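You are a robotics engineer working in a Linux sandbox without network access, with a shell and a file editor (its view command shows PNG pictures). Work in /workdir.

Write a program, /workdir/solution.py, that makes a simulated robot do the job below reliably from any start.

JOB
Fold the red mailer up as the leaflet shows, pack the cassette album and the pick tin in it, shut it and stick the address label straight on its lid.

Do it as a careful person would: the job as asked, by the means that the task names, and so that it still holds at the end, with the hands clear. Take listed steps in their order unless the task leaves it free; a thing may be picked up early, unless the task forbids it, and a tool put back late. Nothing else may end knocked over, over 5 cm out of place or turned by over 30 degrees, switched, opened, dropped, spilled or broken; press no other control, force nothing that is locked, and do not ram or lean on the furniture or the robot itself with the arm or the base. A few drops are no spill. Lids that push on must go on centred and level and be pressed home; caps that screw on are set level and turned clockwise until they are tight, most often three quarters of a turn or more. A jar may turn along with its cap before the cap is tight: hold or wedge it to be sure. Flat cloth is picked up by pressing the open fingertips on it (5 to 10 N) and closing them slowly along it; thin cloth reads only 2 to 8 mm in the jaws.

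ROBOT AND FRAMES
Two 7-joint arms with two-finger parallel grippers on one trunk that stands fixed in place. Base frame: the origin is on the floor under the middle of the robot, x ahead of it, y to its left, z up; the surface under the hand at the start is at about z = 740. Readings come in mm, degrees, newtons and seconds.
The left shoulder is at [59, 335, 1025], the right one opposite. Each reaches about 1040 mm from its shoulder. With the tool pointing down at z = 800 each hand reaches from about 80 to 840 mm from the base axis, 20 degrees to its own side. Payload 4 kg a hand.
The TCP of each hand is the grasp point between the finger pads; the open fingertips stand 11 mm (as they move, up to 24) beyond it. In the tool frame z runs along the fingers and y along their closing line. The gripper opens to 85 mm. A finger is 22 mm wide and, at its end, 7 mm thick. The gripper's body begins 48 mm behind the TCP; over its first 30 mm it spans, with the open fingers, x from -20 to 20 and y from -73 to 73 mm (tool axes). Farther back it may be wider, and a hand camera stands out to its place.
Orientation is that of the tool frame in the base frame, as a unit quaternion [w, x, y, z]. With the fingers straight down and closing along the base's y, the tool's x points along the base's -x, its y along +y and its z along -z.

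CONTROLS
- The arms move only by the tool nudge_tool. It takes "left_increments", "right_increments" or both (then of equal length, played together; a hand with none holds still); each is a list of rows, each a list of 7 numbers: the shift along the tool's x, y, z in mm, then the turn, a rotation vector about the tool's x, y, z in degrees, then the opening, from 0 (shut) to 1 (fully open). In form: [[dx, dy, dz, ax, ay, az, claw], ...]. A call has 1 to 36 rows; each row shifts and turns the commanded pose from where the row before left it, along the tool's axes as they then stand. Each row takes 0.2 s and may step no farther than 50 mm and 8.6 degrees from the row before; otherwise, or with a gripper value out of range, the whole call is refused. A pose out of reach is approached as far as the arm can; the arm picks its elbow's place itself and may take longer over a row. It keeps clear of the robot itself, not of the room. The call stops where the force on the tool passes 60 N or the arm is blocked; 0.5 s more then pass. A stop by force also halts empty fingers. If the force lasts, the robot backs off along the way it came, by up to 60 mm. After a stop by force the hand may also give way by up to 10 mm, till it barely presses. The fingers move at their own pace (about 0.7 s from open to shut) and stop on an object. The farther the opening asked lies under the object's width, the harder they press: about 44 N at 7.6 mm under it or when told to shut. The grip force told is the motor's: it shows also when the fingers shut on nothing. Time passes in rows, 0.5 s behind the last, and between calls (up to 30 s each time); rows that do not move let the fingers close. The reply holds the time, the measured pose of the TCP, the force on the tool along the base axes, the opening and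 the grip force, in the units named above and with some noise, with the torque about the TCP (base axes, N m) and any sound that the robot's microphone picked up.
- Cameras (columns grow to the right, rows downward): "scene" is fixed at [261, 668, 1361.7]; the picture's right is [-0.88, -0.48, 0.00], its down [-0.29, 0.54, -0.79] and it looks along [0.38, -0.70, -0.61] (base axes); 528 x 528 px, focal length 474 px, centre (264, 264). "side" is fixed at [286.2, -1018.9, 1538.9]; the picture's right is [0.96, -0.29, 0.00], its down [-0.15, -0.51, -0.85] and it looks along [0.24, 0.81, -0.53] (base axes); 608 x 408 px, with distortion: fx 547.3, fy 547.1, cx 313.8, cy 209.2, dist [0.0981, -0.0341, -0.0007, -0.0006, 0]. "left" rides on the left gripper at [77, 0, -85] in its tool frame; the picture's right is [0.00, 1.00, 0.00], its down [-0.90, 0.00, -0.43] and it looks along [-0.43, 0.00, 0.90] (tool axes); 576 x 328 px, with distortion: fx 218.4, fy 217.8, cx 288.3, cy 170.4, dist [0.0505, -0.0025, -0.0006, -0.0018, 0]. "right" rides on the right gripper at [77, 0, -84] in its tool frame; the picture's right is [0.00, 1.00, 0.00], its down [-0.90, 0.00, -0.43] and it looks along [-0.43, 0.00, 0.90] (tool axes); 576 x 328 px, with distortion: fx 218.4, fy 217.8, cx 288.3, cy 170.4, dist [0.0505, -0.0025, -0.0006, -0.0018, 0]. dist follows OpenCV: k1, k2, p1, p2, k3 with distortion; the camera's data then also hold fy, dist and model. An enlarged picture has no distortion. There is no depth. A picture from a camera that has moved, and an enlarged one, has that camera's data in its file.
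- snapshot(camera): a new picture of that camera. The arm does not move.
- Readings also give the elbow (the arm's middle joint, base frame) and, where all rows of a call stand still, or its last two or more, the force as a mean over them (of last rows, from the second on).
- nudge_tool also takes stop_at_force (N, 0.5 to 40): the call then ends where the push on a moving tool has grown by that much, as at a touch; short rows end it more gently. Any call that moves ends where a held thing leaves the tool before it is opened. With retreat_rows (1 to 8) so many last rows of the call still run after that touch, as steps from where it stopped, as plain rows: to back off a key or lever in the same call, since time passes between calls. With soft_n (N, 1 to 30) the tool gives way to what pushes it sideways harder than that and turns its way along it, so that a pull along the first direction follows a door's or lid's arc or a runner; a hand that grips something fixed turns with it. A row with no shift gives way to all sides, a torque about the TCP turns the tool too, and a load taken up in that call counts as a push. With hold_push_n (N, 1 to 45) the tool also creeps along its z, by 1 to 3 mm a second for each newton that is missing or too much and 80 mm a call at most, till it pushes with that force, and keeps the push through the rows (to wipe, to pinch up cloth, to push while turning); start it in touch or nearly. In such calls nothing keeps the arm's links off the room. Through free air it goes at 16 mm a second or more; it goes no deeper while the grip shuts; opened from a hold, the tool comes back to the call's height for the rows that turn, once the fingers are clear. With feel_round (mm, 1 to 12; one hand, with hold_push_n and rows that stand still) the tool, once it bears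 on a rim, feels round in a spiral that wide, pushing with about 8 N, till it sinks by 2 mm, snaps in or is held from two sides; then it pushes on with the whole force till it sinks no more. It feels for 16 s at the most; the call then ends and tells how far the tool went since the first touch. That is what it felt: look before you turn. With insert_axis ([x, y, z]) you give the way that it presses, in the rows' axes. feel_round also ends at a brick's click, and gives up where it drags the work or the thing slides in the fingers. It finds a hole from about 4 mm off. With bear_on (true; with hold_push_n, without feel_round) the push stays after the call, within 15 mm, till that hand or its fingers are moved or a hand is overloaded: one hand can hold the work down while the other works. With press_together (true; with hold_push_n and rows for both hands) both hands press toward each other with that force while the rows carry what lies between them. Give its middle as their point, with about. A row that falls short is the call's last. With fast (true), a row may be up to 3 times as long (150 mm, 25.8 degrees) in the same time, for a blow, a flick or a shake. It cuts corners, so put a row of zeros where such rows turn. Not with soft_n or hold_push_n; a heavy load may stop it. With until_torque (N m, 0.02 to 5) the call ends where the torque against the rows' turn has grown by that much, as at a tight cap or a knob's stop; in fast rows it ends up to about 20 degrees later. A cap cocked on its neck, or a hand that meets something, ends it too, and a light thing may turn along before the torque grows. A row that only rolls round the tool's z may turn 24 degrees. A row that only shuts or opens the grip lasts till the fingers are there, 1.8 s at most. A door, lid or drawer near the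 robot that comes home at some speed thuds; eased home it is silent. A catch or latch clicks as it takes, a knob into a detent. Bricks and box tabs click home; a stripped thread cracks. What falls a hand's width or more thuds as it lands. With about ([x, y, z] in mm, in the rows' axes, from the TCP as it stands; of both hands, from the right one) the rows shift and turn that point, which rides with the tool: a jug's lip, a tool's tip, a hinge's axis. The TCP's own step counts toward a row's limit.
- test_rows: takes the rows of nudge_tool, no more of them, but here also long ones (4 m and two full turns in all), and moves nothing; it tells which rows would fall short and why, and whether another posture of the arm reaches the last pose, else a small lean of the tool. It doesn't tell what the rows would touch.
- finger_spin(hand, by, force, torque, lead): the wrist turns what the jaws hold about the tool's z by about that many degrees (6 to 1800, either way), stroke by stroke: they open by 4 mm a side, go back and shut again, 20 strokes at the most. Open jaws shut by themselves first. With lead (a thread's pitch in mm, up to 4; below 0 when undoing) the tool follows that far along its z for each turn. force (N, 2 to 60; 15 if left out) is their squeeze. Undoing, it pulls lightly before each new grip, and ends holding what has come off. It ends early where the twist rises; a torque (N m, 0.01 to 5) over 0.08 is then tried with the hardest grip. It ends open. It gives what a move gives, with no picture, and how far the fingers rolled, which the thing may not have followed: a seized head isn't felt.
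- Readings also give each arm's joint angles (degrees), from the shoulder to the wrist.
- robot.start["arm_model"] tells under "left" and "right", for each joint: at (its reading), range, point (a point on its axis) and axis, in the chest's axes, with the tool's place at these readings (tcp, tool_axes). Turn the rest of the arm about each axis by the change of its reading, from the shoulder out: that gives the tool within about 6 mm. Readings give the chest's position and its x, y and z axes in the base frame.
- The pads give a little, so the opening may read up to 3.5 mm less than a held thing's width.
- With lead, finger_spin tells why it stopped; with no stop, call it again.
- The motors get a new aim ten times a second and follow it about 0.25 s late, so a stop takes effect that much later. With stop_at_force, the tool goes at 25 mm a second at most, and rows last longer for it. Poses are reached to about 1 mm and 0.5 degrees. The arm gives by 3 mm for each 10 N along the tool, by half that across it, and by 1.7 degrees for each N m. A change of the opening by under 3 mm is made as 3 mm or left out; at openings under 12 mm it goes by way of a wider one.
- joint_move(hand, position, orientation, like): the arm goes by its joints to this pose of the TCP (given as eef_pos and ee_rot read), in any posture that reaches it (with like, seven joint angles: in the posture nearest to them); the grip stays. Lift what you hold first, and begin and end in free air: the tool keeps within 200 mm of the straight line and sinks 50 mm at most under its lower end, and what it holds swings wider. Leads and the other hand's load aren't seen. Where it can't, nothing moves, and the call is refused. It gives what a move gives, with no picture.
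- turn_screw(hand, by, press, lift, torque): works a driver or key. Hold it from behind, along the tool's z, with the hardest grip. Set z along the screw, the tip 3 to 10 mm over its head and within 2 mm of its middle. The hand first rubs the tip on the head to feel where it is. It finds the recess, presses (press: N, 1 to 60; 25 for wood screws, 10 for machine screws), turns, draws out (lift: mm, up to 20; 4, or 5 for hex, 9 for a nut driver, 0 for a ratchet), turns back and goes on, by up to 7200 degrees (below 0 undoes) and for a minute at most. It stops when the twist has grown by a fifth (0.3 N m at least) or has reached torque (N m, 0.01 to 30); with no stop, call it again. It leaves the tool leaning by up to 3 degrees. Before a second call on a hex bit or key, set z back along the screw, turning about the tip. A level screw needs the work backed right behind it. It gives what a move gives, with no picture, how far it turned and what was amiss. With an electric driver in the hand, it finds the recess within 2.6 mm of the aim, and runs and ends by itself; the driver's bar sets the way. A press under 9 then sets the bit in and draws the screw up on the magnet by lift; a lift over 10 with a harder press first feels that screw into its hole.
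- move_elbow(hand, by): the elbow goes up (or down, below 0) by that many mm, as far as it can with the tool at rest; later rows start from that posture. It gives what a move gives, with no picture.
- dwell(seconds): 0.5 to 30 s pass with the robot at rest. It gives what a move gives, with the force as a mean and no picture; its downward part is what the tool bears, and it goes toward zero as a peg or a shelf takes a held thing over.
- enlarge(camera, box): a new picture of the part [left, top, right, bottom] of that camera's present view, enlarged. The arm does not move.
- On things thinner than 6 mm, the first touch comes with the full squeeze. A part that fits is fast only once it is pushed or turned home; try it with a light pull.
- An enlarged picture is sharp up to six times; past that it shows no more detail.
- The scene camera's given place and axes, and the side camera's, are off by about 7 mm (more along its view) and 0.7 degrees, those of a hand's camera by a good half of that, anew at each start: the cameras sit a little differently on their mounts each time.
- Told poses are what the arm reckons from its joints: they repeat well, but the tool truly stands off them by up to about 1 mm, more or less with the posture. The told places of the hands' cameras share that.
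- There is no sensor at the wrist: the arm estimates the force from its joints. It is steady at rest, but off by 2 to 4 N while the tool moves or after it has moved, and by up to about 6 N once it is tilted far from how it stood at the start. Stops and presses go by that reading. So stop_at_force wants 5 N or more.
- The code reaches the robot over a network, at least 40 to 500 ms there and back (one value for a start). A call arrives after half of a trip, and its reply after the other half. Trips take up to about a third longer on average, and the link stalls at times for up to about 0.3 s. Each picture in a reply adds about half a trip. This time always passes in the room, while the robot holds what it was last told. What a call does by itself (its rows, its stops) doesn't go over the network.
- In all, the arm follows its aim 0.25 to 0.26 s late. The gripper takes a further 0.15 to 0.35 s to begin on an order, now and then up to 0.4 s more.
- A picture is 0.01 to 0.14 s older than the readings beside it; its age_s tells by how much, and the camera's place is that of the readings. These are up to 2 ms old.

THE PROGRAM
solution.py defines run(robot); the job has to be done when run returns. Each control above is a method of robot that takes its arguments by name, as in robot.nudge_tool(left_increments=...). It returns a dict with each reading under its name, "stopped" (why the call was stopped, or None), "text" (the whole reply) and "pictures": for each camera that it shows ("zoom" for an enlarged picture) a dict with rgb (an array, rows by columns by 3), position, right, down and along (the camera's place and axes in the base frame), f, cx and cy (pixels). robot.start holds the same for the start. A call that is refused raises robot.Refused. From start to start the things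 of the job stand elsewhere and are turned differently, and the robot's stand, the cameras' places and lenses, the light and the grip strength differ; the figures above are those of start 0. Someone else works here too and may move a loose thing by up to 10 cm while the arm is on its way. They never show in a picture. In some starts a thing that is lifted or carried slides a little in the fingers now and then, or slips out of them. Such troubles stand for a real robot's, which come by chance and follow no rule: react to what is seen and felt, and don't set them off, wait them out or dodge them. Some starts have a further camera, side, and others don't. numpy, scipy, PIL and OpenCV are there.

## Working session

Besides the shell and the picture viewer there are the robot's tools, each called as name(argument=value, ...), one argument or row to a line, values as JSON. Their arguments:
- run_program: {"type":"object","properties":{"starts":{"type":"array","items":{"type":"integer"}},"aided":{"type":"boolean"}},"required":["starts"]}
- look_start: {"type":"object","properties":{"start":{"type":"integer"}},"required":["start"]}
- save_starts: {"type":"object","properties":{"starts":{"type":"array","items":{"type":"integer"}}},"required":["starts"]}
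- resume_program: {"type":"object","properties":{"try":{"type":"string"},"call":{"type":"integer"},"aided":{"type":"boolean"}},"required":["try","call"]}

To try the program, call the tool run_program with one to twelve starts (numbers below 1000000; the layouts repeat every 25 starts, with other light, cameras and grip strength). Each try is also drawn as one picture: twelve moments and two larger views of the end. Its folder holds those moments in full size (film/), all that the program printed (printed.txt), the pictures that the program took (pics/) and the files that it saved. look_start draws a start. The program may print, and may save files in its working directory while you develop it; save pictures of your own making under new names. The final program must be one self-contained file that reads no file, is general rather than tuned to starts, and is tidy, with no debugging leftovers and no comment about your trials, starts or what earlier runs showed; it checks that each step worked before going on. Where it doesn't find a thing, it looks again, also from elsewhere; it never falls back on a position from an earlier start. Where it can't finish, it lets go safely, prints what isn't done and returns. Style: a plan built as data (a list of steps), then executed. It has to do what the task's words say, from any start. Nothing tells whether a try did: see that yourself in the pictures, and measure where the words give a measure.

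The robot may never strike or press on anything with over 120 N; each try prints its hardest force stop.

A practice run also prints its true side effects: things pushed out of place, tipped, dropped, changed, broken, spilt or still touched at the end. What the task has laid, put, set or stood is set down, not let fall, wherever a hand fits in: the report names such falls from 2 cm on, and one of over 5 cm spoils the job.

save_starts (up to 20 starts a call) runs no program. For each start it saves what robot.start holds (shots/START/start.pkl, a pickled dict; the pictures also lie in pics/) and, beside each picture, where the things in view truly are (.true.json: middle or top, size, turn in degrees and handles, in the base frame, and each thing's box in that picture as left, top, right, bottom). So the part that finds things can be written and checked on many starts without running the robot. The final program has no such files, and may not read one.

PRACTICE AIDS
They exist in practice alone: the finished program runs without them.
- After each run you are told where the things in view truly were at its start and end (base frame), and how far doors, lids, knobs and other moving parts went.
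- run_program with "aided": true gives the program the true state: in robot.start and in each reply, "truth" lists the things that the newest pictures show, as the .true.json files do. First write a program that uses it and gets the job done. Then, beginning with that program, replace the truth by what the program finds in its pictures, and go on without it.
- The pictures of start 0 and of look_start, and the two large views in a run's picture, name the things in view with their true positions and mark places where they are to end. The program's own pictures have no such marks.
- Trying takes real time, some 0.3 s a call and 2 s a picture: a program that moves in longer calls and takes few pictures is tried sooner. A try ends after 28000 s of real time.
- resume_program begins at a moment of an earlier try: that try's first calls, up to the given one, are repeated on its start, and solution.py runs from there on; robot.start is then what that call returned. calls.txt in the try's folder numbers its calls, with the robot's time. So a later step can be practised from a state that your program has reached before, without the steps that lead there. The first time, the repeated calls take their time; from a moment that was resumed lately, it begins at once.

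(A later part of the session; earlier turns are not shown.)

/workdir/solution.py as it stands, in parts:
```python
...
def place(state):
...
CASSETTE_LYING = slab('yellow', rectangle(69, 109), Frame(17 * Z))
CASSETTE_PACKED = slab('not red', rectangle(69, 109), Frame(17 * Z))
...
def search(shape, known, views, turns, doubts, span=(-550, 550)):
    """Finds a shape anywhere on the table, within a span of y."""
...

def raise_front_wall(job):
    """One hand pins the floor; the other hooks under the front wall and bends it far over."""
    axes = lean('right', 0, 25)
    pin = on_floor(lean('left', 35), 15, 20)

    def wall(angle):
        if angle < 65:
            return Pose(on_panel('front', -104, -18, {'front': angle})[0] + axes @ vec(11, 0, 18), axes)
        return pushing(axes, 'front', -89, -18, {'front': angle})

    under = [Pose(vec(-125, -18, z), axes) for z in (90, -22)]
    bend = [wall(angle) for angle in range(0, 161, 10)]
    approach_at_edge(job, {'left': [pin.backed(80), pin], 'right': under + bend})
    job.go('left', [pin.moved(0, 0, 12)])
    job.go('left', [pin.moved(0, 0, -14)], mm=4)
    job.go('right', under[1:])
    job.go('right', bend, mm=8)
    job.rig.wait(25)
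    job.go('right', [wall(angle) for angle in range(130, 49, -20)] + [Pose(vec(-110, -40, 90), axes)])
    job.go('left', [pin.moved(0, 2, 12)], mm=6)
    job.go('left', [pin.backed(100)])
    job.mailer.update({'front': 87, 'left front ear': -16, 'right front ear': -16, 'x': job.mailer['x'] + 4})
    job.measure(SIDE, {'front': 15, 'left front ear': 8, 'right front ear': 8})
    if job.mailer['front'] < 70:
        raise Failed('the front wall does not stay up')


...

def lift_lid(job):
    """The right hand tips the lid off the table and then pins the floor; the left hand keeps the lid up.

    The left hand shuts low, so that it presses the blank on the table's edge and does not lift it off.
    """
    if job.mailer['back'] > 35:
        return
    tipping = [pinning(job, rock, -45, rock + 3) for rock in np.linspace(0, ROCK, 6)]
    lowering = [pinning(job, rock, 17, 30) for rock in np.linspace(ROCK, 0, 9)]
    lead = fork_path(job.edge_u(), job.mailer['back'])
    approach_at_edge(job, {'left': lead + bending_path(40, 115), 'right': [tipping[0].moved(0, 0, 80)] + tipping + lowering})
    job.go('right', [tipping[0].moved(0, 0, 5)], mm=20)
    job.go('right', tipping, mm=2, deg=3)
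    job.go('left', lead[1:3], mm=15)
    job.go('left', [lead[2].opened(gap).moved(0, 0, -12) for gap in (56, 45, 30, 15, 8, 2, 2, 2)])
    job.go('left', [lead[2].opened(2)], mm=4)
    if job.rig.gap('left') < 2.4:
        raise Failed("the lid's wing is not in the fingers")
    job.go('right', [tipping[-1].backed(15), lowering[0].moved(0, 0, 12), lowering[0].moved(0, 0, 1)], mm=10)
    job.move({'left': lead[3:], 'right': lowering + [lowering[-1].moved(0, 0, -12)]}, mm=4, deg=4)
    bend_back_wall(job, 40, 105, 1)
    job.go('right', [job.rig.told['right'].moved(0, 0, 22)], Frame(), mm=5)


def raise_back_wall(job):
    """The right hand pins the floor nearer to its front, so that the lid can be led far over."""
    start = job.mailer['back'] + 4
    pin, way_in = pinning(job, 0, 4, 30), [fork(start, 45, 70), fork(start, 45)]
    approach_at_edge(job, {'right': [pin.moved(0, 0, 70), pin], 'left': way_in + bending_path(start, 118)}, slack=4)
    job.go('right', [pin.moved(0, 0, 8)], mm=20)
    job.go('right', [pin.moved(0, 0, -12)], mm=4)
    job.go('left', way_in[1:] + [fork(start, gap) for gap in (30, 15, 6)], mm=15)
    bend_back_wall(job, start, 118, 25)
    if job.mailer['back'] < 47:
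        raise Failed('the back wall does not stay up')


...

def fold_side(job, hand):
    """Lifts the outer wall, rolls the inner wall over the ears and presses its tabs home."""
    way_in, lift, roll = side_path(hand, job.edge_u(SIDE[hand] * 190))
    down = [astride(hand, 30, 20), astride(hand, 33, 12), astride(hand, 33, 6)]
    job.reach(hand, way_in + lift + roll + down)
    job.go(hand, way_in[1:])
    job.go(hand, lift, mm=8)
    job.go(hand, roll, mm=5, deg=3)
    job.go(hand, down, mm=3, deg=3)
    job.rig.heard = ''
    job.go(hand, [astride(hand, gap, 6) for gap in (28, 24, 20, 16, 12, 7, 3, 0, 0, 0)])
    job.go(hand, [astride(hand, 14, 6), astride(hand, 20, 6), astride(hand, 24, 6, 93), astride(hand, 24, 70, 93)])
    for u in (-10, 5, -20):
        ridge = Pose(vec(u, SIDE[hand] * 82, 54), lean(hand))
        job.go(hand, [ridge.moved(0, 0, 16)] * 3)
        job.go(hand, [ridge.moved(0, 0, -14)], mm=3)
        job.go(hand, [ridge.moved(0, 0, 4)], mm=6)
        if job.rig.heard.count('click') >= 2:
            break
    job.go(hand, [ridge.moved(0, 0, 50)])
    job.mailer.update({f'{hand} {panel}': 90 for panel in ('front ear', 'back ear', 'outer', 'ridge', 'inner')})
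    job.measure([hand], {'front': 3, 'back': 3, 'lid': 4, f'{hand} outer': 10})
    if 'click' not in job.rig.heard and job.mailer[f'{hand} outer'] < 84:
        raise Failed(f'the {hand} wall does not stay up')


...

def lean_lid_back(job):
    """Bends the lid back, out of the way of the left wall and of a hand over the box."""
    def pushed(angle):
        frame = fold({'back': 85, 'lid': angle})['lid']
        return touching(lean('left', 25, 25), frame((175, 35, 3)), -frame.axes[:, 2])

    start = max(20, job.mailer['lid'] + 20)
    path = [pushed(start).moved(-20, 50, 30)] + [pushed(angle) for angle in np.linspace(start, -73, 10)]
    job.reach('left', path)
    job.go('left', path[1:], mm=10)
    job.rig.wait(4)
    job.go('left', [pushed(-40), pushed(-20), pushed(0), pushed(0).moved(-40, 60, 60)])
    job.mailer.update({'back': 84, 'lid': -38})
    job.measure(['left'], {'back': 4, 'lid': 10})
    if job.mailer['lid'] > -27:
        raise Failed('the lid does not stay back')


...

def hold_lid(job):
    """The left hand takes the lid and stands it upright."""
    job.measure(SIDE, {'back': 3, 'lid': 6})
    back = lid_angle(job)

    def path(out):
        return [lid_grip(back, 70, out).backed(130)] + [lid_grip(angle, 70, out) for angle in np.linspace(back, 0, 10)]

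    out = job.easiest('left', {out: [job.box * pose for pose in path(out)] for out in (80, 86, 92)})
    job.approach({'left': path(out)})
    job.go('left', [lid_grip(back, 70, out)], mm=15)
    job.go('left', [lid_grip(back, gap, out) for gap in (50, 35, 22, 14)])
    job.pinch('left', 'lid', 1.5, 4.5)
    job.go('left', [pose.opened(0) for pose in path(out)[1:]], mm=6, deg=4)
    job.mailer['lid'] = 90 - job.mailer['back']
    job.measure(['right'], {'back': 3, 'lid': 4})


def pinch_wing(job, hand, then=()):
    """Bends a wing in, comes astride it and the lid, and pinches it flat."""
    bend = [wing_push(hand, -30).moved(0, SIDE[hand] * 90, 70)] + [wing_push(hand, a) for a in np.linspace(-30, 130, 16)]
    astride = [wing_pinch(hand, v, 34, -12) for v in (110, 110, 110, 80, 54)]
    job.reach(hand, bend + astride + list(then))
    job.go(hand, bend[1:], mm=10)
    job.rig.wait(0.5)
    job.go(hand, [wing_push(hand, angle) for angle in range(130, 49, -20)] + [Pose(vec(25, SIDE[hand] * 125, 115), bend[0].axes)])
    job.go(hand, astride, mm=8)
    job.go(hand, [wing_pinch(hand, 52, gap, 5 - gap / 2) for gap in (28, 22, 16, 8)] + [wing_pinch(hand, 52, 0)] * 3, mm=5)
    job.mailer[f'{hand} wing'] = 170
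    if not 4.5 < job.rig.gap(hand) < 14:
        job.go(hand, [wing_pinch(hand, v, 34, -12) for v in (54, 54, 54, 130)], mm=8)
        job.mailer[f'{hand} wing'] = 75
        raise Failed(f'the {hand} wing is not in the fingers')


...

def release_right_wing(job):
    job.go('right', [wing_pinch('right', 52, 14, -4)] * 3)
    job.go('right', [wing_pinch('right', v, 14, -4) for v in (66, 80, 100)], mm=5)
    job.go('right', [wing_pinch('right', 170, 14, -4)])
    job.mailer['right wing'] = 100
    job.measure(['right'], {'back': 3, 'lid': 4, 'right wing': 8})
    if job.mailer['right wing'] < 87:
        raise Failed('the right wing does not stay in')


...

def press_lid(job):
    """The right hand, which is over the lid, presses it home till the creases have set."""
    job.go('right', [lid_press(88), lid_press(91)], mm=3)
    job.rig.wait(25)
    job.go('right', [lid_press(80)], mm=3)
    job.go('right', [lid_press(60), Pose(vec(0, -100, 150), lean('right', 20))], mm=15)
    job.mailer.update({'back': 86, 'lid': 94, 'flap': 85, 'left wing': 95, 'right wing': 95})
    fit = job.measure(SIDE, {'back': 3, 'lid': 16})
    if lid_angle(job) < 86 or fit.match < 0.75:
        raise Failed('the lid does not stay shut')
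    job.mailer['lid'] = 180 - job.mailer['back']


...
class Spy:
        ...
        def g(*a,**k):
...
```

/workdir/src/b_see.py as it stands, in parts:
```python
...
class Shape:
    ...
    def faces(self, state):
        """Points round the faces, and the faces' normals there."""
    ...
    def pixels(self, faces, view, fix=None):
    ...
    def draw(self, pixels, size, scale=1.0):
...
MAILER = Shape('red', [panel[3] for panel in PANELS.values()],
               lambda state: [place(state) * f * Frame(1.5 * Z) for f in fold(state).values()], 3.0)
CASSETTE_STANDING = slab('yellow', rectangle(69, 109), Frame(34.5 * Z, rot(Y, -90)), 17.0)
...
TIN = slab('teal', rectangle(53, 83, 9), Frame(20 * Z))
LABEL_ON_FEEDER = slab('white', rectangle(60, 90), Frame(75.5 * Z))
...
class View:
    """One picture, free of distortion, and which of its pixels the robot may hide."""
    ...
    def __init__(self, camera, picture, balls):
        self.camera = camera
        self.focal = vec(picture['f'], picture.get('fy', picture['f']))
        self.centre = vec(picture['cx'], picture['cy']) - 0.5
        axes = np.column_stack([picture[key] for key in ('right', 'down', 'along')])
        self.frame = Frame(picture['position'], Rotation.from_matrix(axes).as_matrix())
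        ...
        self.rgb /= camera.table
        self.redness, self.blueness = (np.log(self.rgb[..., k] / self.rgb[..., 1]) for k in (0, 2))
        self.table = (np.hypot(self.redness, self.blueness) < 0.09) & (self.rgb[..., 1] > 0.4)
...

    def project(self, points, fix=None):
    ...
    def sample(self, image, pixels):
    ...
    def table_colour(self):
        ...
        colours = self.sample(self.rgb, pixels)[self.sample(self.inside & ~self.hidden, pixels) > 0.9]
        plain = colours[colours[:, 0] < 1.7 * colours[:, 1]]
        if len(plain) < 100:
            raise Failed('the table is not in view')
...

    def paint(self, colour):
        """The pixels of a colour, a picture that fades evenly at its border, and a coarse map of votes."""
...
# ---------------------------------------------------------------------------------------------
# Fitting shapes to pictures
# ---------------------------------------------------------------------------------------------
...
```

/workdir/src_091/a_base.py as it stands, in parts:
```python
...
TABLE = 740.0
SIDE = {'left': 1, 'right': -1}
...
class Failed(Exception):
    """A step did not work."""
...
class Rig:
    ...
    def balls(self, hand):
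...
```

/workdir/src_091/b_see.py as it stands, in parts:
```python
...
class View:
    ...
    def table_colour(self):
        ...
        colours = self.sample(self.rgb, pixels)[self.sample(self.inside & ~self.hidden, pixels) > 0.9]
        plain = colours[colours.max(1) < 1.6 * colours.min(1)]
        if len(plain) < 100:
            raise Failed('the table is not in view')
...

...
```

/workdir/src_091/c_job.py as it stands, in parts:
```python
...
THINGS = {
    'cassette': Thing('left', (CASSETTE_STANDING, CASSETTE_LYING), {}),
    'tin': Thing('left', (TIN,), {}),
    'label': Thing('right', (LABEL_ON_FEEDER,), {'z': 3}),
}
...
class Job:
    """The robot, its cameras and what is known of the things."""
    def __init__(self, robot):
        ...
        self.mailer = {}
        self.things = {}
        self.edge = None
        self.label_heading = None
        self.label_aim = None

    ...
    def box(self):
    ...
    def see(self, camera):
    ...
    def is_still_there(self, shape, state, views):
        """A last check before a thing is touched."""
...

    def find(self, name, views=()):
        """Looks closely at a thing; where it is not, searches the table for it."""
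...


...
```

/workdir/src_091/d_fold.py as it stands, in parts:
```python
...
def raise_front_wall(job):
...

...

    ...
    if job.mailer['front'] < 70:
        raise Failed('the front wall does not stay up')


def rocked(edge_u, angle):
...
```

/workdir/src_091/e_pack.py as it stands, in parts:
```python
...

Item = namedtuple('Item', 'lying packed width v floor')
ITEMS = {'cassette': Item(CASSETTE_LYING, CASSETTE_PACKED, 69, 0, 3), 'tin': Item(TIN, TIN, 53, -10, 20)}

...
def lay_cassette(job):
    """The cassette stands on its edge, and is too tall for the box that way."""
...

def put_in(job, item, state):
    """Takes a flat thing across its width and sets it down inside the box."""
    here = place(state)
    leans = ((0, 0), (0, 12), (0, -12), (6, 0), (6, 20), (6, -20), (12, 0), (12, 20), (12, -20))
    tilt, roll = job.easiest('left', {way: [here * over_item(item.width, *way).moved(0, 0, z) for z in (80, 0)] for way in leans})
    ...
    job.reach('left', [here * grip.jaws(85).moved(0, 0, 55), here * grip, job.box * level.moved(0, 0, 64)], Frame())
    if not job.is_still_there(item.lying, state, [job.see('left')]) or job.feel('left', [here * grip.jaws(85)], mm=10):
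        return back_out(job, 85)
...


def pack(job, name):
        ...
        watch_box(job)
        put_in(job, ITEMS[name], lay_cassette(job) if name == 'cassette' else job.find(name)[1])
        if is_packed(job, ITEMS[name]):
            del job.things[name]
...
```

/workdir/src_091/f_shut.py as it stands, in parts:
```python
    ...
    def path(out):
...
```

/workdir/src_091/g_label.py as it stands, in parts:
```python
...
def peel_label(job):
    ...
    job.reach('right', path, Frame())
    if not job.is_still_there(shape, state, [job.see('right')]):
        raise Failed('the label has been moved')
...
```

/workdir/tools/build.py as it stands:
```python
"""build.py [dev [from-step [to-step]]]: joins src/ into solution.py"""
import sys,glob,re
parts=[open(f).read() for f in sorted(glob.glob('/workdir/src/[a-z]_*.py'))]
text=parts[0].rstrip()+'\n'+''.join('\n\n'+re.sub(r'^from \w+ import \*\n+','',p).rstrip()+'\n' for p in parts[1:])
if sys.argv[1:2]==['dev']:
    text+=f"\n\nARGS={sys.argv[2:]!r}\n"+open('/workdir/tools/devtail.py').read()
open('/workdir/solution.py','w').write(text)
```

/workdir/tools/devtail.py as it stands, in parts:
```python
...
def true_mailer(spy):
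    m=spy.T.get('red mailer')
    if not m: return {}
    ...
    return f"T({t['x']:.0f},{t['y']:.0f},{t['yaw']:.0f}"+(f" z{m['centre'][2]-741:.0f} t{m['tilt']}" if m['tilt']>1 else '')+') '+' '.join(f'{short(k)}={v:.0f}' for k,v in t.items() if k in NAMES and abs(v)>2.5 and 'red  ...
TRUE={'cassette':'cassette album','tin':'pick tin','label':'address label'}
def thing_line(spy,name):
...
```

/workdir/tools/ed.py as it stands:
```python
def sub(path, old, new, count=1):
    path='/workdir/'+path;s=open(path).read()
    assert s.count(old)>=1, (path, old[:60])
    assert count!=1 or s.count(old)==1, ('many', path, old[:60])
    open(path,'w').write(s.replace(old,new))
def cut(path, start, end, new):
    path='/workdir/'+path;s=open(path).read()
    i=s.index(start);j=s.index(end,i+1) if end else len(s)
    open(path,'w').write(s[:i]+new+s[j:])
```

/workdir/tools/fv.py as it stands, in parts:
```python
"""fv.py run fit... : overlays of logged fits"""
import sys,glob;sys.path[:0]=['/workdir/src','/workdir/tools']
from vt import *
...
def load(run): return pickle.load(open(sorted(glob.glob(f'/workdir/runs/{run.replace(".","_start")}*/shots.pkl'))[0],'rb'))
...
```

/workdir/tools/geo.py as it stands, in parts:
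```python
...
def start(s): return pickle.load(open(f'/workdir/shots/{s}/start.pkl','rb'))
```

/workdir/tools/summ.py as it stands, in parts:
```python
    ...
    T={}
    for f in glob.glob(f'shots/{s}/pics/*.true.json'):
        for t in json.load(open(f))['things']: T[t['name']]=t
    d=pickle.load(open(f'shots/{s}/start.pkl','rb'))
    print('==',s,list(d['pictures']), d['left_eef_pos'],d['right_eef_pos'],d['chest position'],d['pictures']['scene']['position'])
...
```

```bash
cd /workdir && python3 - <<'EOF'
import sys
sys.path.insert(0,'tools')
from ed import *
sub('src/b_see.py','''        plain = colours[colours.max(1) < 1.6 * colours.min(1)]
''','''        plain = colours[colours[:, 0] < 1.7 * colours[:, 1]]
''')
EOF
cat > tools/colours.py <<'EOF'
import sys,glob,json,collections;sys.path[:0]=['/workdir/src','/workdir/tools']
from fv import *
R=collections.defaultdict(list)
class Rb: pass
for d in sorted(glob.glob('/workdir/shots/*/start.pkl')):
    n=int(d.split('/')[3]);st=pickle.load(open(d,'rb'));rb=Rb();rb.start=st;job=z_plan.Job(rb);balls=np.vstack([job.rig.balls(h) for h in SIDE])
    T={}
    for f in glob.glob(d.replace('start.pkl','pics/*.true.json')): T.update({t['name']:t for t in json.load(open(f))['things']})
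    for cam,pic in st['pictures'].items():
        try: v=View(job.cameras[cam],pic,balls)
        except Failed as e: print(n,cam,e);continue
        t=v.camera.table;R['table r/g'].append((t[0]/t[1],n,cam));R['table b/g'].append((t[2]/t[1],n,cam));R['table g'].append((t[1],n,cam))
        grid=np.dstack([*np.mgrid[560:880:10,-450:450:10],np.full((32,90),TABLE)]);px=v.project(grid);ok=v.sample(v.inside&~v.hidden,px)>.9
        R['table share'].append((v.sample(v.table,px)[ok].mean()/(1-v.sample(v.paint('red')[0],px)[ok].mean()),n,cam))
        for name,sh in(('red mailer',MAILER),('cassette album',CASSETTE_STANDING),('pick tin',TIN),('address label',LABEL_ON_FEEDER)):
            if name not in T: continue
            s=dict(x=T[name]['centre'][0],y=T[name]['centre'][1],yaw=T[name]['yaw']+90)
            m=cv2.erode(sh.draw(sh.pixels(sh.faces(s),v),v.size),np.ones((5,5)))>0
            if m.sum()<250 or (m&(v.hidden|~v.inside)).sum()>.1*m.sum(): continue
            R[name+' painted'].append((v.paint(sh.colour)[0][m].mean(),n,cam))
            p=m&v.paint(sh.colour)[0]
            if p.sum()>20:
                R[name+' redness'].append((np.median(v.redness[p]),n,cam));R[name+' blueness'].append((np.median(v.blueness[p]),n,cam))
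                if sh is MAILER: R['mailer r/g'].append((np.exp(np.median(v.redness[p]))*t[0]/t[1],n,cam))
for k,v in R.items():
    v=sorted(v);f=lambda r:f'{r[0]:.2f}({r[1]}{r[2][:2]})';print(k,len(v),*map(f,v[:4]),'..',f'{v[len(v)//2][0]:.2f}','..',*map(f,v[-3:]))
EOF
python3 tools/colours.py
```

```text
table r/g 420 0.97(253sc) 0.99(253le) 1.00(231si) 1.00(240sc) .. 1.08 .. 1.16(23ri) 1.17(226si) 1.22(105ri)
table b/g 420 0.75(217sc) 0.75(14ri) 0.76(210le) 0.76(261si) .. 0.83 .. 0.90(222le) 0.91(240ri) 0.92(254si)
table g 420 78.99(105si) 81.35(249sc) 82.94(10sc) 85.55(249si) .. 145.99 .. 205.76(205le) 208.44(240ri) 221.24(205ri)
table share 420 0.62(105si) 0.63(234si) 0.67(5si) 0.68(247le) .. 0.80 .. 0.92(220ri) 0.92(212ri) 0.92(256le)
red mailer painted 159 0.86(228sc) 0.88(200sc) 0.89(10sc) 0.89(11sc) .. 0.98 .. 1.00(278si) 1.00(259si) 1.00(240si)
red mailer redness 159 0.78(205ri) 0.79(22si) 0.80(219si) 0.80(216si) .. 0.82 .. 0.86(105si) 0.87(10sc) 0.87(249sc)
red mailer blueness 159 0.03(249sc) 0.03(249si) 0.04(4si) 0.04(260si) .. 0.05 .. 0.07(15si) 0.07(230si) 0.07(234si)
mailer r/g 159 2.18(253sc) 2.22(22si) 2.25(240sc) 2.26(231si) .. 2.45 .. 2.64(214ri) 2.64(105si) 2.69(10sc)
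cassette album painted 235 0.00(11sc) 0.00(236sc) 0.06(13sc) 0.10(203sc) .. 0.98 .. 1.00(276le) 1.00(276si) 1.00(278le)
cassette album redness 233 0.07(249ri) 0.08(9sc) 0.08(249sc) 0.08(244sc) .. 0.13 .. 0.18(231sc) 0.18(22sc) 0.18(229sc)
cassette album blueness 233 -1.08(202le) -1.03(211sc) -1.03(244le) -1.03(248le) .. -0.81 .. -0.34(201ri) -0.33(203sc) -0.32(23sc)
pick tin painted 283 0.36(219sc) 0.37(200sc) 0.40(231sc) 0.40(210sc) .. 0.97 .. 1.00(276le) 1.00(278le) 1.00(278ri)
pick tin redness 283 -0.84(222sc) -0.82(204sc) -0.81(8sc) -0.80(225le) .. -0.56 .. -0.40(221ri) -0.36(240sc) -0.35(275sc)
pick tin blueness 283 0.07(215sc) 0.08(200sc) 0.09(258sc) 0.09(240sc) .. 0.12 .. 0.15(225le) 0.15(222sc) 0.15(278le)
address label painted 239 0.50(11sc) 0.57(223sc) 0.59(269sc) 0.62(228sc) .. 0.96 .. 1.00(276ri) 1.00(276si) 1.00(277si)
address label redness 239 -0.09(226si) -0.09(262sc) -0.08(237sc) -0.08(9sc) .. -0.05 .. -0.04(2ri) -0.04(253sc) -0.03(22si)
address label blueness 239 0.10(240ri) 0.11(275sc) 0.11(251ri) 0.11(251sc) .. 0.13 .. 0.15(248si) 0.15(205le) 0.15(9sc)
```

```bash
cd /workdir && python3 - <<'EOF'
import sys
sys.path.insert(0,'tools')
from ed import *
sub('src/c_job.py','''        self.things = {}
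        self.edge = None
''','''        self.things = {}
        self.doubted = []
        self.edge = None
''')
sub('src/c_job.py','''    def find(self, name, views=()):''','''    def is_ready(self, name):
        """A glance at a thing before it is taken.  A close look that has found it there again counts for more."""
        shape, state = self.things[name]
        spot = place(state).origin
        if any(np.linalg.norm(spot - earlier) < 4 for earlier in self.doubted):
            return True
        if self.is_still_there(shape, state, [self.see(THINGS[name].hand)]):
            return True
        self.doubted.append(spot)
        return False

    def find(self, name, views=()):''')
sub('src/g_label.py','''if not job.is_still_there(shape, state, [job.see('right')]):''','''if not job.is_ready('label'):''')
sub('src/e_pack.py','''def put_in(job, item, state):
    """Takes a flat thing across its width and sets it down inside the box."""
    here = place(state)
''','''def put_in(job, name):
    """Takes a flat thing across its width and sets it down inside the box."""
    item, here = ITEMS[name], place(lay_cassette(job) if name == 'cassette' else job.find(name)[1])
''')
sub('src/e_pack.py','''if not job.is_still_there(item.lying, state, [job.see('left')]) or job.feel''','''if not job.is_ready(name) or job.feel''')
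sub('src/e_pack.py','''        put_in(job, ITEMS[name], lay_cassette(job) if name == 'cassette' else job.find(name)[1])
''','''        put_in(job, name)
''')
sub('src/e_pack.py','''Item = namedtuple('Item', 'lying packed width v floor')
ITEMS = {'cassette': Item(CASSETTE_LYING, CASSETTE_PACKED, 69, 0, 3), 'tin': Item(TIN, TIN, 53, -10, 20)}''','''Item = namedtuple('Item', 'packed width v floor')
ITEMS = {'cassette': Item(CASSETTE_PACKED, 69, 0, 3), 'tin': Item(TIN, 53, -10, 20)}''')
EOF
cat > tools/margins.py <<'EOF'
import sys,glob,re,collections
R=collections.defaultdict(list)
for d in sorted(sum((glob.glob(f'/workdir/runs/{r}_*/log.txt') for r in sys.argv[1:]),[])):
    run=d.split('/')[3].replace('_start','.');src=open(d.replace('log.txt','solution.py')).read().split('\n')
    for l in open(d):
        m=re.search(r'FIT\d+ (\w+):(\d+) (\w+) (.*) m=([\d.]+)',l)
        if m:
            vals={k:float(v) for k,v in re.findall(r'(\w+)=(-?[\d.]+)',m[4])}
            for step,key in(('raise_front_wall','FW'),('lift_lid','BW'),('raise_back_wall','BW'),('lean_lid_back','L'),('release_right_wing','RW'),('fold_side','RO'),('fold_side','LO')):
                if m[1]==step and key in vals: R[step+' '+key].append((vals[key],run))
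            if m[1]=='press_lid': R['lid angle'].append((vals['BW']+vals['L']-90,run));R['lid match'].append((float(m[5]),run))
            if m[1]=='pack' and 'z' in vals and float(m[5])>0.05: R[m[3]+' z'].append((vals['z'],run));R[m[3]+' packed m'].append((float(m[5]),run))
            continue
        m=re.match(r'\d+ \d+s (\S+) ([lr])\[\S+ F\[(\S+)\] e(\d+) g(-?[\d.]+)',l)
        if m:
            line=int(m[1].split(':')[-1]);f=m[1].split('/')[-1].split(':')[0]
            nxt=' '.join(src[line:line+2])
            if re.search(r'rig\.gap\(|has_label|holds\(',src[line]) or (f=='pinch_wing' and 'rig.gap' in nxt) or f=='grip' and 'hold_lid' in m[1]: R['gap '+f+' '+src[line].strip()[:50]].append((float(m[5]),run))
            R['lag'].append((int(m[4]),run+' '+f))
            R['force'].append((round(sum(int(a)**2 for a in m[3].split(','))**.5),run+' '+f))
for k,v in R.items():
    v=sorted(v);f=lambda r:f'{r[0]:.2f}({r[1]})'.replace('.00','');print(k,'|',len(v),*map(f,v[:3]),'..',f'{v[len(v)//2][0]:.2f}','..',*map(f,v[-3:]))
EOF
python3 tools/margins.py 082 084 087
```

```text
lag | 5626 0(082.0 carry) 0(082.0 change_hands) 0(082.0 clamp_back_wall) .. 1.00 .. 14(087.67 fold_side) 15(087.49 fold_side) 113(084.42 feel)
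force | 5626 0(082.0 carry) 0(082.0 carry) 0(082.0 drag_blank) .. 2.00 .. 29(087.71 fold_side) 30(084.29 fold_side) 30(087.67 fold_side)
raise_front_wall FW | 36 86.40(087.26) 86.70(084.29) 86.80(084.35) .. 88.60 .. 99(082.5) 99.10(082.6) 111.80(087.65)
gap lift_lid if job.rig.gap('left') < 2.4: | 36 2.60(082.14) 2.70(082.0) 2.70(084.40) .. 3.10 .. 3.30(082.16) 3.30(082.23) 3.30(084.44)
lift_lid BW | 35 50.40(082.3) 50.50(087.36) 50.60(082.0) .. 51.90 .. 52.80(087.48) 53.30(084.46) 53.80(087.67)
raise_back_wall BW | 35 55.20(082.3) 55.20(084.32) 55.30(082.16) .. 56.50 .. 57.40(084.40) 57.40(084.46) 57.70(087.67)
gap clamp_back_wall if not 2 < job.rig.gap('left') < 6: | 35 2.60(082.14) 2.60(082.23) 2.70(082.0) .. 2.80 .. 3(082.13) 3.20(082.3) 3.30(084.44)
fold_side RO | 35 88.80(082.12) 88.80(082.14) 88.80(087.31) .. 89.50 .. 90(082.16) 90(087.65) 90.50(087.28)
gap hold_wall if not 6 < job.rig.gap(hand) < 13: | 35 9.50(082.11) 9.50(084.29) 9.50(084.32) .. 9.60 .. 9.70(087.65) 9.80(082.0) 9.80(084.40)
lean_lid_back L | 35 -39.60(084.43) -38.90(084.27) -38.60(087.48) .. -37.70 .. -31.60(082.6) -31.50(082.0) -31.40(082.16)
fold_side LO | 35 88.70(087.52) 88.80(082.16) 89(082.0) .. 89.70 .. 90.30(084.32) 90.40(082.23) 90.80(082.14)
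gap put_in if holds(job, item.width) and carry_in(job, item,  | 74 52.60(082.0) 52.60(084.40) 52.70(082.12) .. 68.60 .. 69.20(087.26) 69.20(087.31) 69.30(082.16)
CASSETTE_PACKED z | 35 -1.50(082.3) -0.80(084.47) -0.70(084.43) .. 0.90 .. 3.80(082.16) 3.80(084.34) 4(082.0)
CASSETTE_PACKED packed m | 35 0.98(087.31) 0.99(082.3) 0.99(084.40) .. 1.00 .. 1(087.60) 1(087.65) 1(087.67)
TIN z | 35 14.10(087.26) 14.50(082.20) 14.70(082.11) .. 15.90 .. 19(087.31) 19.20(087.71) 19.60(084.42)
TIN packed m | 35 0.79(087.65) 0.90(084.44) 0.93(082.11) .. 0.98 .. 1(084.47) 1(087.31) 1(087.71)
gap grip  | 35 2.70(082.0) 2.70(084.32) 2.70(084.43) .. 3.10 .. 3.30(082.14) 3.30(082.16) 3.30(082.23)
gap pinch_wing job.mailer[f'{hand} wing'] = 170 | 70 6(082.5) 6(084.33) 6.20(082.0) .. 6.70 .. 6.90(084.42) 6.90(087.26) 7.10(082.3)
release_right_wing RW | 35 101.30(084.42) 101.50(084.46) 101.60(084.29) .. 102.10 .. 102.50(084.40) 102.50(087.65) 102.60(082.16)
lid angle | 35 92.30(084.47) 92.40(084.44) 92.60(082.0) .. 100.60 .. 108.40(082.20) 110.20(082.5) 111.50(082.13)
lid match | 35 0.82(084.47) 0.83(082.3) 0.85(084.34) .. 0.91 .. 0.98(084.27) 0.98(084.42) 0.98(087.48)
gap peel_label if not has_label(job): | 70 0.30(082.1) 0.30(082.1) 0.30(082.14) .. 0.40 .. 0.50(087.31) 0.50(087.31) 0.80(087.48)
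```

```bash
cd /workdir && python3 - <<'EOF'
import sys
sys.path.insert(0,'tools')
from ed import *
sub('src/d_fold.py','''        raise Failed('the front wall does not stay up')
''','''        raise Failed('the front wall does not stay up')
    job.mailer['front'] = min(90, job.mailer['front'])
''')
EOF
python3 tools/build.py && python3 tools/unused.py && python3 tools/build.py dev
```

```text
unused top: ['run']
dups: []
unused attrs []
undefined set()
lines 1930 longest 134 over 130: 3
```

run_program(
  starts=[105,102,205,249,240,253,226,217,222,214,210,261],
  aided=true,
)

```text
start 105: the program ran to its end; ended at 1188 s after 475 calls; force stops 0; side effects: none; picture: runs/098_start105/film.png
truly, at the start (base frame, mm): red mailer middle [637.0, -168.0, 741.0], turned -76.0 degrees; cassette album middle [853.0, 138.0, 774.0], turned -51.0 degrees; red mailer inside top [641.0, -167.0, 743.0], turned -76.0 degrees; pick tin middle [598.0, 176.0, 750.0], turned -96.0 degrees; address label middle [745.0, -375.0, 816.0], turned -109.0 degrees; red mailer left inner wall middle [596.0, -2.0, 741.0], turned to 0.0 degrees (shut 90.0, open 0.0); red mailer right front ear middle [587.0, -292.0, 741.0], turned to -0.0 degrees (shut 90.0, open 0.0); red mailer front wall middle [560.0, -187.0, 741.0], turned to 0.0 degrees (shut 90.0, open 0.0); red mailer left wall top middle [603.0, -30.0, 741.0], turned to 0.0 degrees (shut 90.0, open 0.0); red mailer left outer wall middle [610.0, -58.0, 741.0], turned to -0.0 degrees (shut 90.0, open 0.0); red mailer left front ear middle [535.0, -82.0, 741.0], turned to -0.0 degrees (shut 90.0, open 0.0); red mailer right outer wall middle [665.0, -279.0, 741.0], turned to -0.0 degrees (shut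 90.0, open 0.0); red mailer right wall top middle [672.0, -307.0, 741.0], turned to 0.0 degrees (shut 90.0, open 0.0); red mailer right inner wall middle [678.0, -334.0, 741.0], turned to 0.0 degrees (shut 90.0, open 0.0); red mailer left back ear middle [687.0, -44.0, 741.0], turned to 0.0 degrees (shut 90.0, open 0.0); red mailer right back ear middle [739.0, -255.0, 741.0], turned to 0.0 degrees (shut 90.0, open 0.0)
truly, at the end (base frame, mm): red mailer middle [604.0, -50.0, 741.0], turned -88.0 degrees; cassette album middle [597.0, -52.0, 751.0], turned -88.0 degrees; red mailer inside top [608.0, -50.0, 743.0], turned -88.0 degrees; pick tin middle [601.0, -62.0, 770.0], turned -88.0 degrees; address label middle [609.0, -50.0, 792.0], turned -89.0 degrees; red mailer right wall top middle [607.0, -135.0, 793.0], turned to 89.8 degrees (shut 90.0, open 0.0); red mailer right front ear middle [575.0, -136.0, 767.0], turned to 89.4 degrees (shut 90.0, open 0.0); red mailer right outer wall middle [607.0, -139.0, 767.0], turned to 89.4 degrees (shut 90.0, open 0.0); red mailer right inner wall middle [607.0, -131.0, 768.0], turned to 89.4 degrees (shut 90.0, open 0.0); red mailer right lid wing middle [613.0, -123.0, 772.0], turned to 103.3 degrees (shut 90.0, open 0.0); red mailer right back ear middle [640.0, -134.0, 768.0], turned to 89.4 degrees (shut 90.0, open 0.0); red mailer front wall middle [548.0, -52.0, 767.0], turned to 86.9 degrees (shut 90.0, open 0.0); red mailer tuck flap middle [556.0, -52.0, 766.0], turned to 80.2 degrees (shut 90.0, open 0.0); red mailer lid middle [611.0, -50.0, 790.0], turned to 98.2 degrees (shut 90.0, open 0.0); red mailer left wall top middle [601.0, 35.0, 793.0], turned to 89.2 degrees (shut 90.0, open 0.0); red mailer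 left front ear middle [569.0, 34.0, 767.0], turned to 89.4 degrees (shut 90.0, open 0.0)
truly, parts that move: red mailer left inner wall turns from 90 (shut) to 0 (open) degrees: 0 at the start, 0 to 109.2 on the way, 89.9 at the end; red mailer right front ear turns from 90 (shut) to 0 (open) degrees: -0 at the start, -33.5 to 153.9 on the way, 89.4 at the end; red mailer front wall turns from 90 (shut) to 0 (open) degrees: 0 at the start, 0 to 147.9 on the way, 86.9 at the end; red mailer left wall top turns from 90 (shut) to 0 (open) degrees: 0 at the start, 0 to 92.2 on the way, 89.2 at the end; red mailer left outer wall turns from 90 (shut) to 0 (open) degrees: -0 at the start, -0 to 90.5 on the way, 89.4 at the end; red mailer left front ear turns from 90 (shut) to 0 (open) degrees: -0 at the start, -33.5 to 160.5 on the way, 89.4 at the end; red mailer right outer wall turns from 90 (shut) to 0 (open) degrees: -0 at the start, -0 to 90.4 on the way, 89.4 at the end; red mailer right wall top turns from 90 (shut) to 0 (open) degrees: 0 at the start, 0 to 94 on the way, 89.8 at the end
all done 1188s real 2580s

start 102: the program ran to its end; ended at 1338 s after 454 calls; force stops 0; side effects: none; picture: runs/098_start102/film.png
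truly, at the start (base frame, mm): red mailer middle [594.0, 13.0, 741.0], turned -89.0 degrees; cassette album middle [828.0, 301.0, 774.0], turned -86.0 degrees; red mailer inside top [598.0, 13.0, 743.0], turned -89.0 degrees; pick tin middle [553.0, 328.0, 750.0], turned -86.0 degrees; address label middle [756.0, -212.0, 816.0], turned -101.0 degrees; red mailer right front ear middle [518.0, -98.0, 741.0], turned to -0.0 degrees (shut 90.0, open 0.0); red mailer right inner wall middle [598.0, -159.0, 741.0], turned to 0.0 degrees (shut 90.0, open 0.0); red mailer right wall top middle [597.0, -130.0, 741.0], turned to 0.0 degrees (shut 90.0, open 0.0); red mailer right outer wall middle [597.0, -101.0, 741.0], turned to -0.0 degrees (shut 90.0, open 0.0); red mailer right back ear middle [675.0, -94.0, 741.0], turned to 0.0 degrees (shut 90.0, open 0.0); red mailer front wall middle [515.0, 11.0, 741.0], turned to 0.0 degrees (shut 90.0, open 0.0); red mailer back wall middle [674.0, 14.0, 741.0], turned to -0.0 degrees (shut 90.0, open 0.0); red mailer left inner wall middle [590.0, 184.0, 741.0], turned to 0.0 degrees (shut 90.0, open 0.0); red mailer right lid wing middle [755.0, -79.0, 741.0], turned to 0.0 degrees (shut 90.0, open 0.0); red mailer left front ear middle [514.0, 119.0, 741.0], turned to -0.0 degrees (shut 90.0, open 0.0); red mailer left wall top middle [591.0, 155.0, 741.0], turned to 0.0 degrees (shut 90.0, open 0.0)
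truly, at the end (base frame, mm): red mailer middle [562.0, -10.0, 741.0], turned -86.0 degrees; cassette album middle [552.0, -12.0, 751.0], turned -85.0 degrees; red mailer inside top [566.0, -9.0, 743.0], turned -86.0 degrees; pick tin middle [558.0, -22.0, 770.0], turned -85.0 degrees; address label middle [569.0, -10.0, 792.0], turned -87.0 degrees; red mailer right wall top middle [568.0, -95.0, 793.0], turned to 88.4 degrees (shut 90.0, open 0.0); red mailer left wall top middle [556.0, 75.0, 793.0], turned to 88.6 degrees (shut 90.0, open 0.0); red mailer right front ear middle [537.0, -97.0, 767.0], turned to 89.4 degrees (shut 90.0, open 0.0); red mailer right outer wall middle [569.0, -98.0, 767.0], turned to 89.4 degrees (shut 90.0, open 0.0); red mailer left front ear middle [525.0, 73.0, 767.0], turned to 89.4 degrees (shut 90.0, open 0.0); red mailer right inner wall middle [568.0, -91.0, 768.0], turned to 90.8 degrees (shut 90.0, open 0.0); red mailer left outer wall middle [556.0, 79.0, 767.0], turned to 89.4 degrees (shut 90.0, open 0.0); red mailer right lid wing middle [574.0, -82.0, 772.0], turned to 103.3 degrees (shut 90.0, open 0.0); red mailer left inner wall middle [556.0, 71.0, 768.0], turned to 90.6 degrees (shut 90.0, open 0.0); red mailer left lid wing middle [564.0, 63.0, 772.0], turned to 103.3 degrees (shut 90.0, open 0.0); red mailer right back ear middle [602.0, -92.0, 768.0], turned to 89.4 degrees (shut 90.0, open 0.0)
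truly, parts that move: red mailer right front ear turns from 90 (shut) to 0 (open) degrees: -0 at the start, -27.9 to 152.1 on the way, 89.4 at the end; red mailer right inner wall turns from 90 (shut) to 0 (open) degrees: 0 at the start, 0 to 108.9 on the way, 90.8 at the end; red mailer right wall top turns from 90 (shut) to 0 (open) degrees: 0 at the start, 0 to 93.9 on the way, 88.4 at the end; red mailer right outer wall turns from 90 (shut) to 0 (open) degrees: -0 at the start, -0 to 90.6 on the way, 89.4 at the end; red mailer right back ear turns from 90 (shut) to 0 (open) degrees: 0 at the start, 0 to 170.3 on the way, 89.4 at the end; red mailer front wall turns from 90 (shut) to 0 (open) degrees: 0 at the start, 0 to 146.5 on the way, 87.2 at the end; red mailer back wall turns from 90 (shut) to 0 (open) degrees: -0 at the start, -2.3 to 110.2 on the way, 84 at the end; red mailer left inner wall turns from 90 (shut) to 0 (open) degrees: 0 at the start, 0 to 108.9 on the way, 90.6 at the end
all done 1338s real 2833s

start 205: the program ran to its end; ended at 1155 s after 495 calls; force stops 0; side effects: none; picture: runs/098_start205/film.png
truly, at the start (base frame, mm): red mailer middle [637.0, -168.0, 741.0], turned -76.0 degrees; cassette album middle [853.0, 138.0, 774.0], turned -51.0 degrees; red mailer inside top [641.0, -167.0, 743.0], turned -76.0 degrees; pick tin middle [598.0, 176.0, 750.0], turned -96.0 degrees; address label middle [745.0, -375.0, 816.0], turned -109.0 degrees; red mailer front wall middle [560.0, -187.0, 741.0], turned to 0.0 degrees (shut 90.0, open 0.0); red mailer right front ear middle [587.0, -292.0, 741.0], turned to -0.0 degrees (shut 90.0, open 0.0); red mailer left inner wall middle [596.0, -2.0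, 741.0], turned to 0.0 degrees (shut 90.0, open 0.0); red mailer right outer wall middle [665.0, -279.0, 741.0], turned to -0.0 degrees (shut 90.0, open 0.0); red mailer left front ear middle [535.0, -82.0, 741.0], turned to -0.0 degrees (shut 90.0, open 0.0); red mailer left wall top middle [603.0, -30.0, 741.0], turned to 0.0 degrees (shut 90.0, open 0.0); red mailer right wall top middle [672.0, -307.0, 741.0], turned to 0.0 degrees (shut 90.0, open 0.0); red mailer right inner wall middle [678.0, -334.0, 741.0], turned to 0.0 degrees (shut 90.0, open 0.0); red mailer left outer wall middle [610.0, -58.0, 741.0], turned to -0.0 degrees (shut 90.0, open 0.0); red mailer right back ear middle [739.0, -255.0, 741.0], turned to 0.0 degrees (shut 90.0, open 0.0); red mailer back wall middle [715.0, -149.0, 741.0], turned to -0.0 degrees (shut 90.0, open 0.0)
truly, at the end (base frame, mm): red mailer middle [607.0, -47.0, 741.0], turned -88.0 degrees; cassette album middle [602.0, -48.0, 751.0], turned -87.0 degrees; red mailer inside top [611.0, -46.0, 743.0], turned -88.0 degrees; pick tin middle [606.0, -58.0, 770.0], turned -87.0 degrees; address label middle [613.0, -46.0, 792.0], turned -88.0 degrees; red mailer right wall top middle [610.0, -132.0, 793.0], turned to 89.5 degrees (shut 90.0, open 0.0); red mailer right front ear middle [578.0, -133.0, 767.0], turned to 89.4 degrees (shut 90.0, open 0.0); red mailer right outer wall middle [610.0, -135.0, 767.0], turned to 89.4 degrees (shut 90.0, open 0.0); red mailer right inner wall middle [610.0, -128.0, 768.0], turned to 89.7 degrees (shut 90.0, open 0.0); red mailer right lid wing middle [615.0, -119.0, 772.0], turned to 103.3 degrees (shut 90.0, open 0.0); red mailer right back ear middle [643.0, -130.0, 768.0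], turned to 89.4 degrees (shut 90.0, open 0.0); red mailer front wall middle [551.0, -49.0, 767.0], turned to 86.8 degrees (shut 90.0, open 0.0); red mailer tuck flap middle [558.0, -49.0, 766.0], turned to 80.7 degrees (shut 90.0, open 0.0); red mailer left wall top middle [604.0, 39.0, 793.0], turned to 89.7 degrees (shut 90.0, open 0.0); red mailer lid middle [613.0, -46.0, 790.0], turned to 97.7 degrees (shut 90.0, open 0.0); red mailer left front ear middle [572.0, 37.0, 767.0], turned to 89.4 degrees (shut 90.0, open 0.0)
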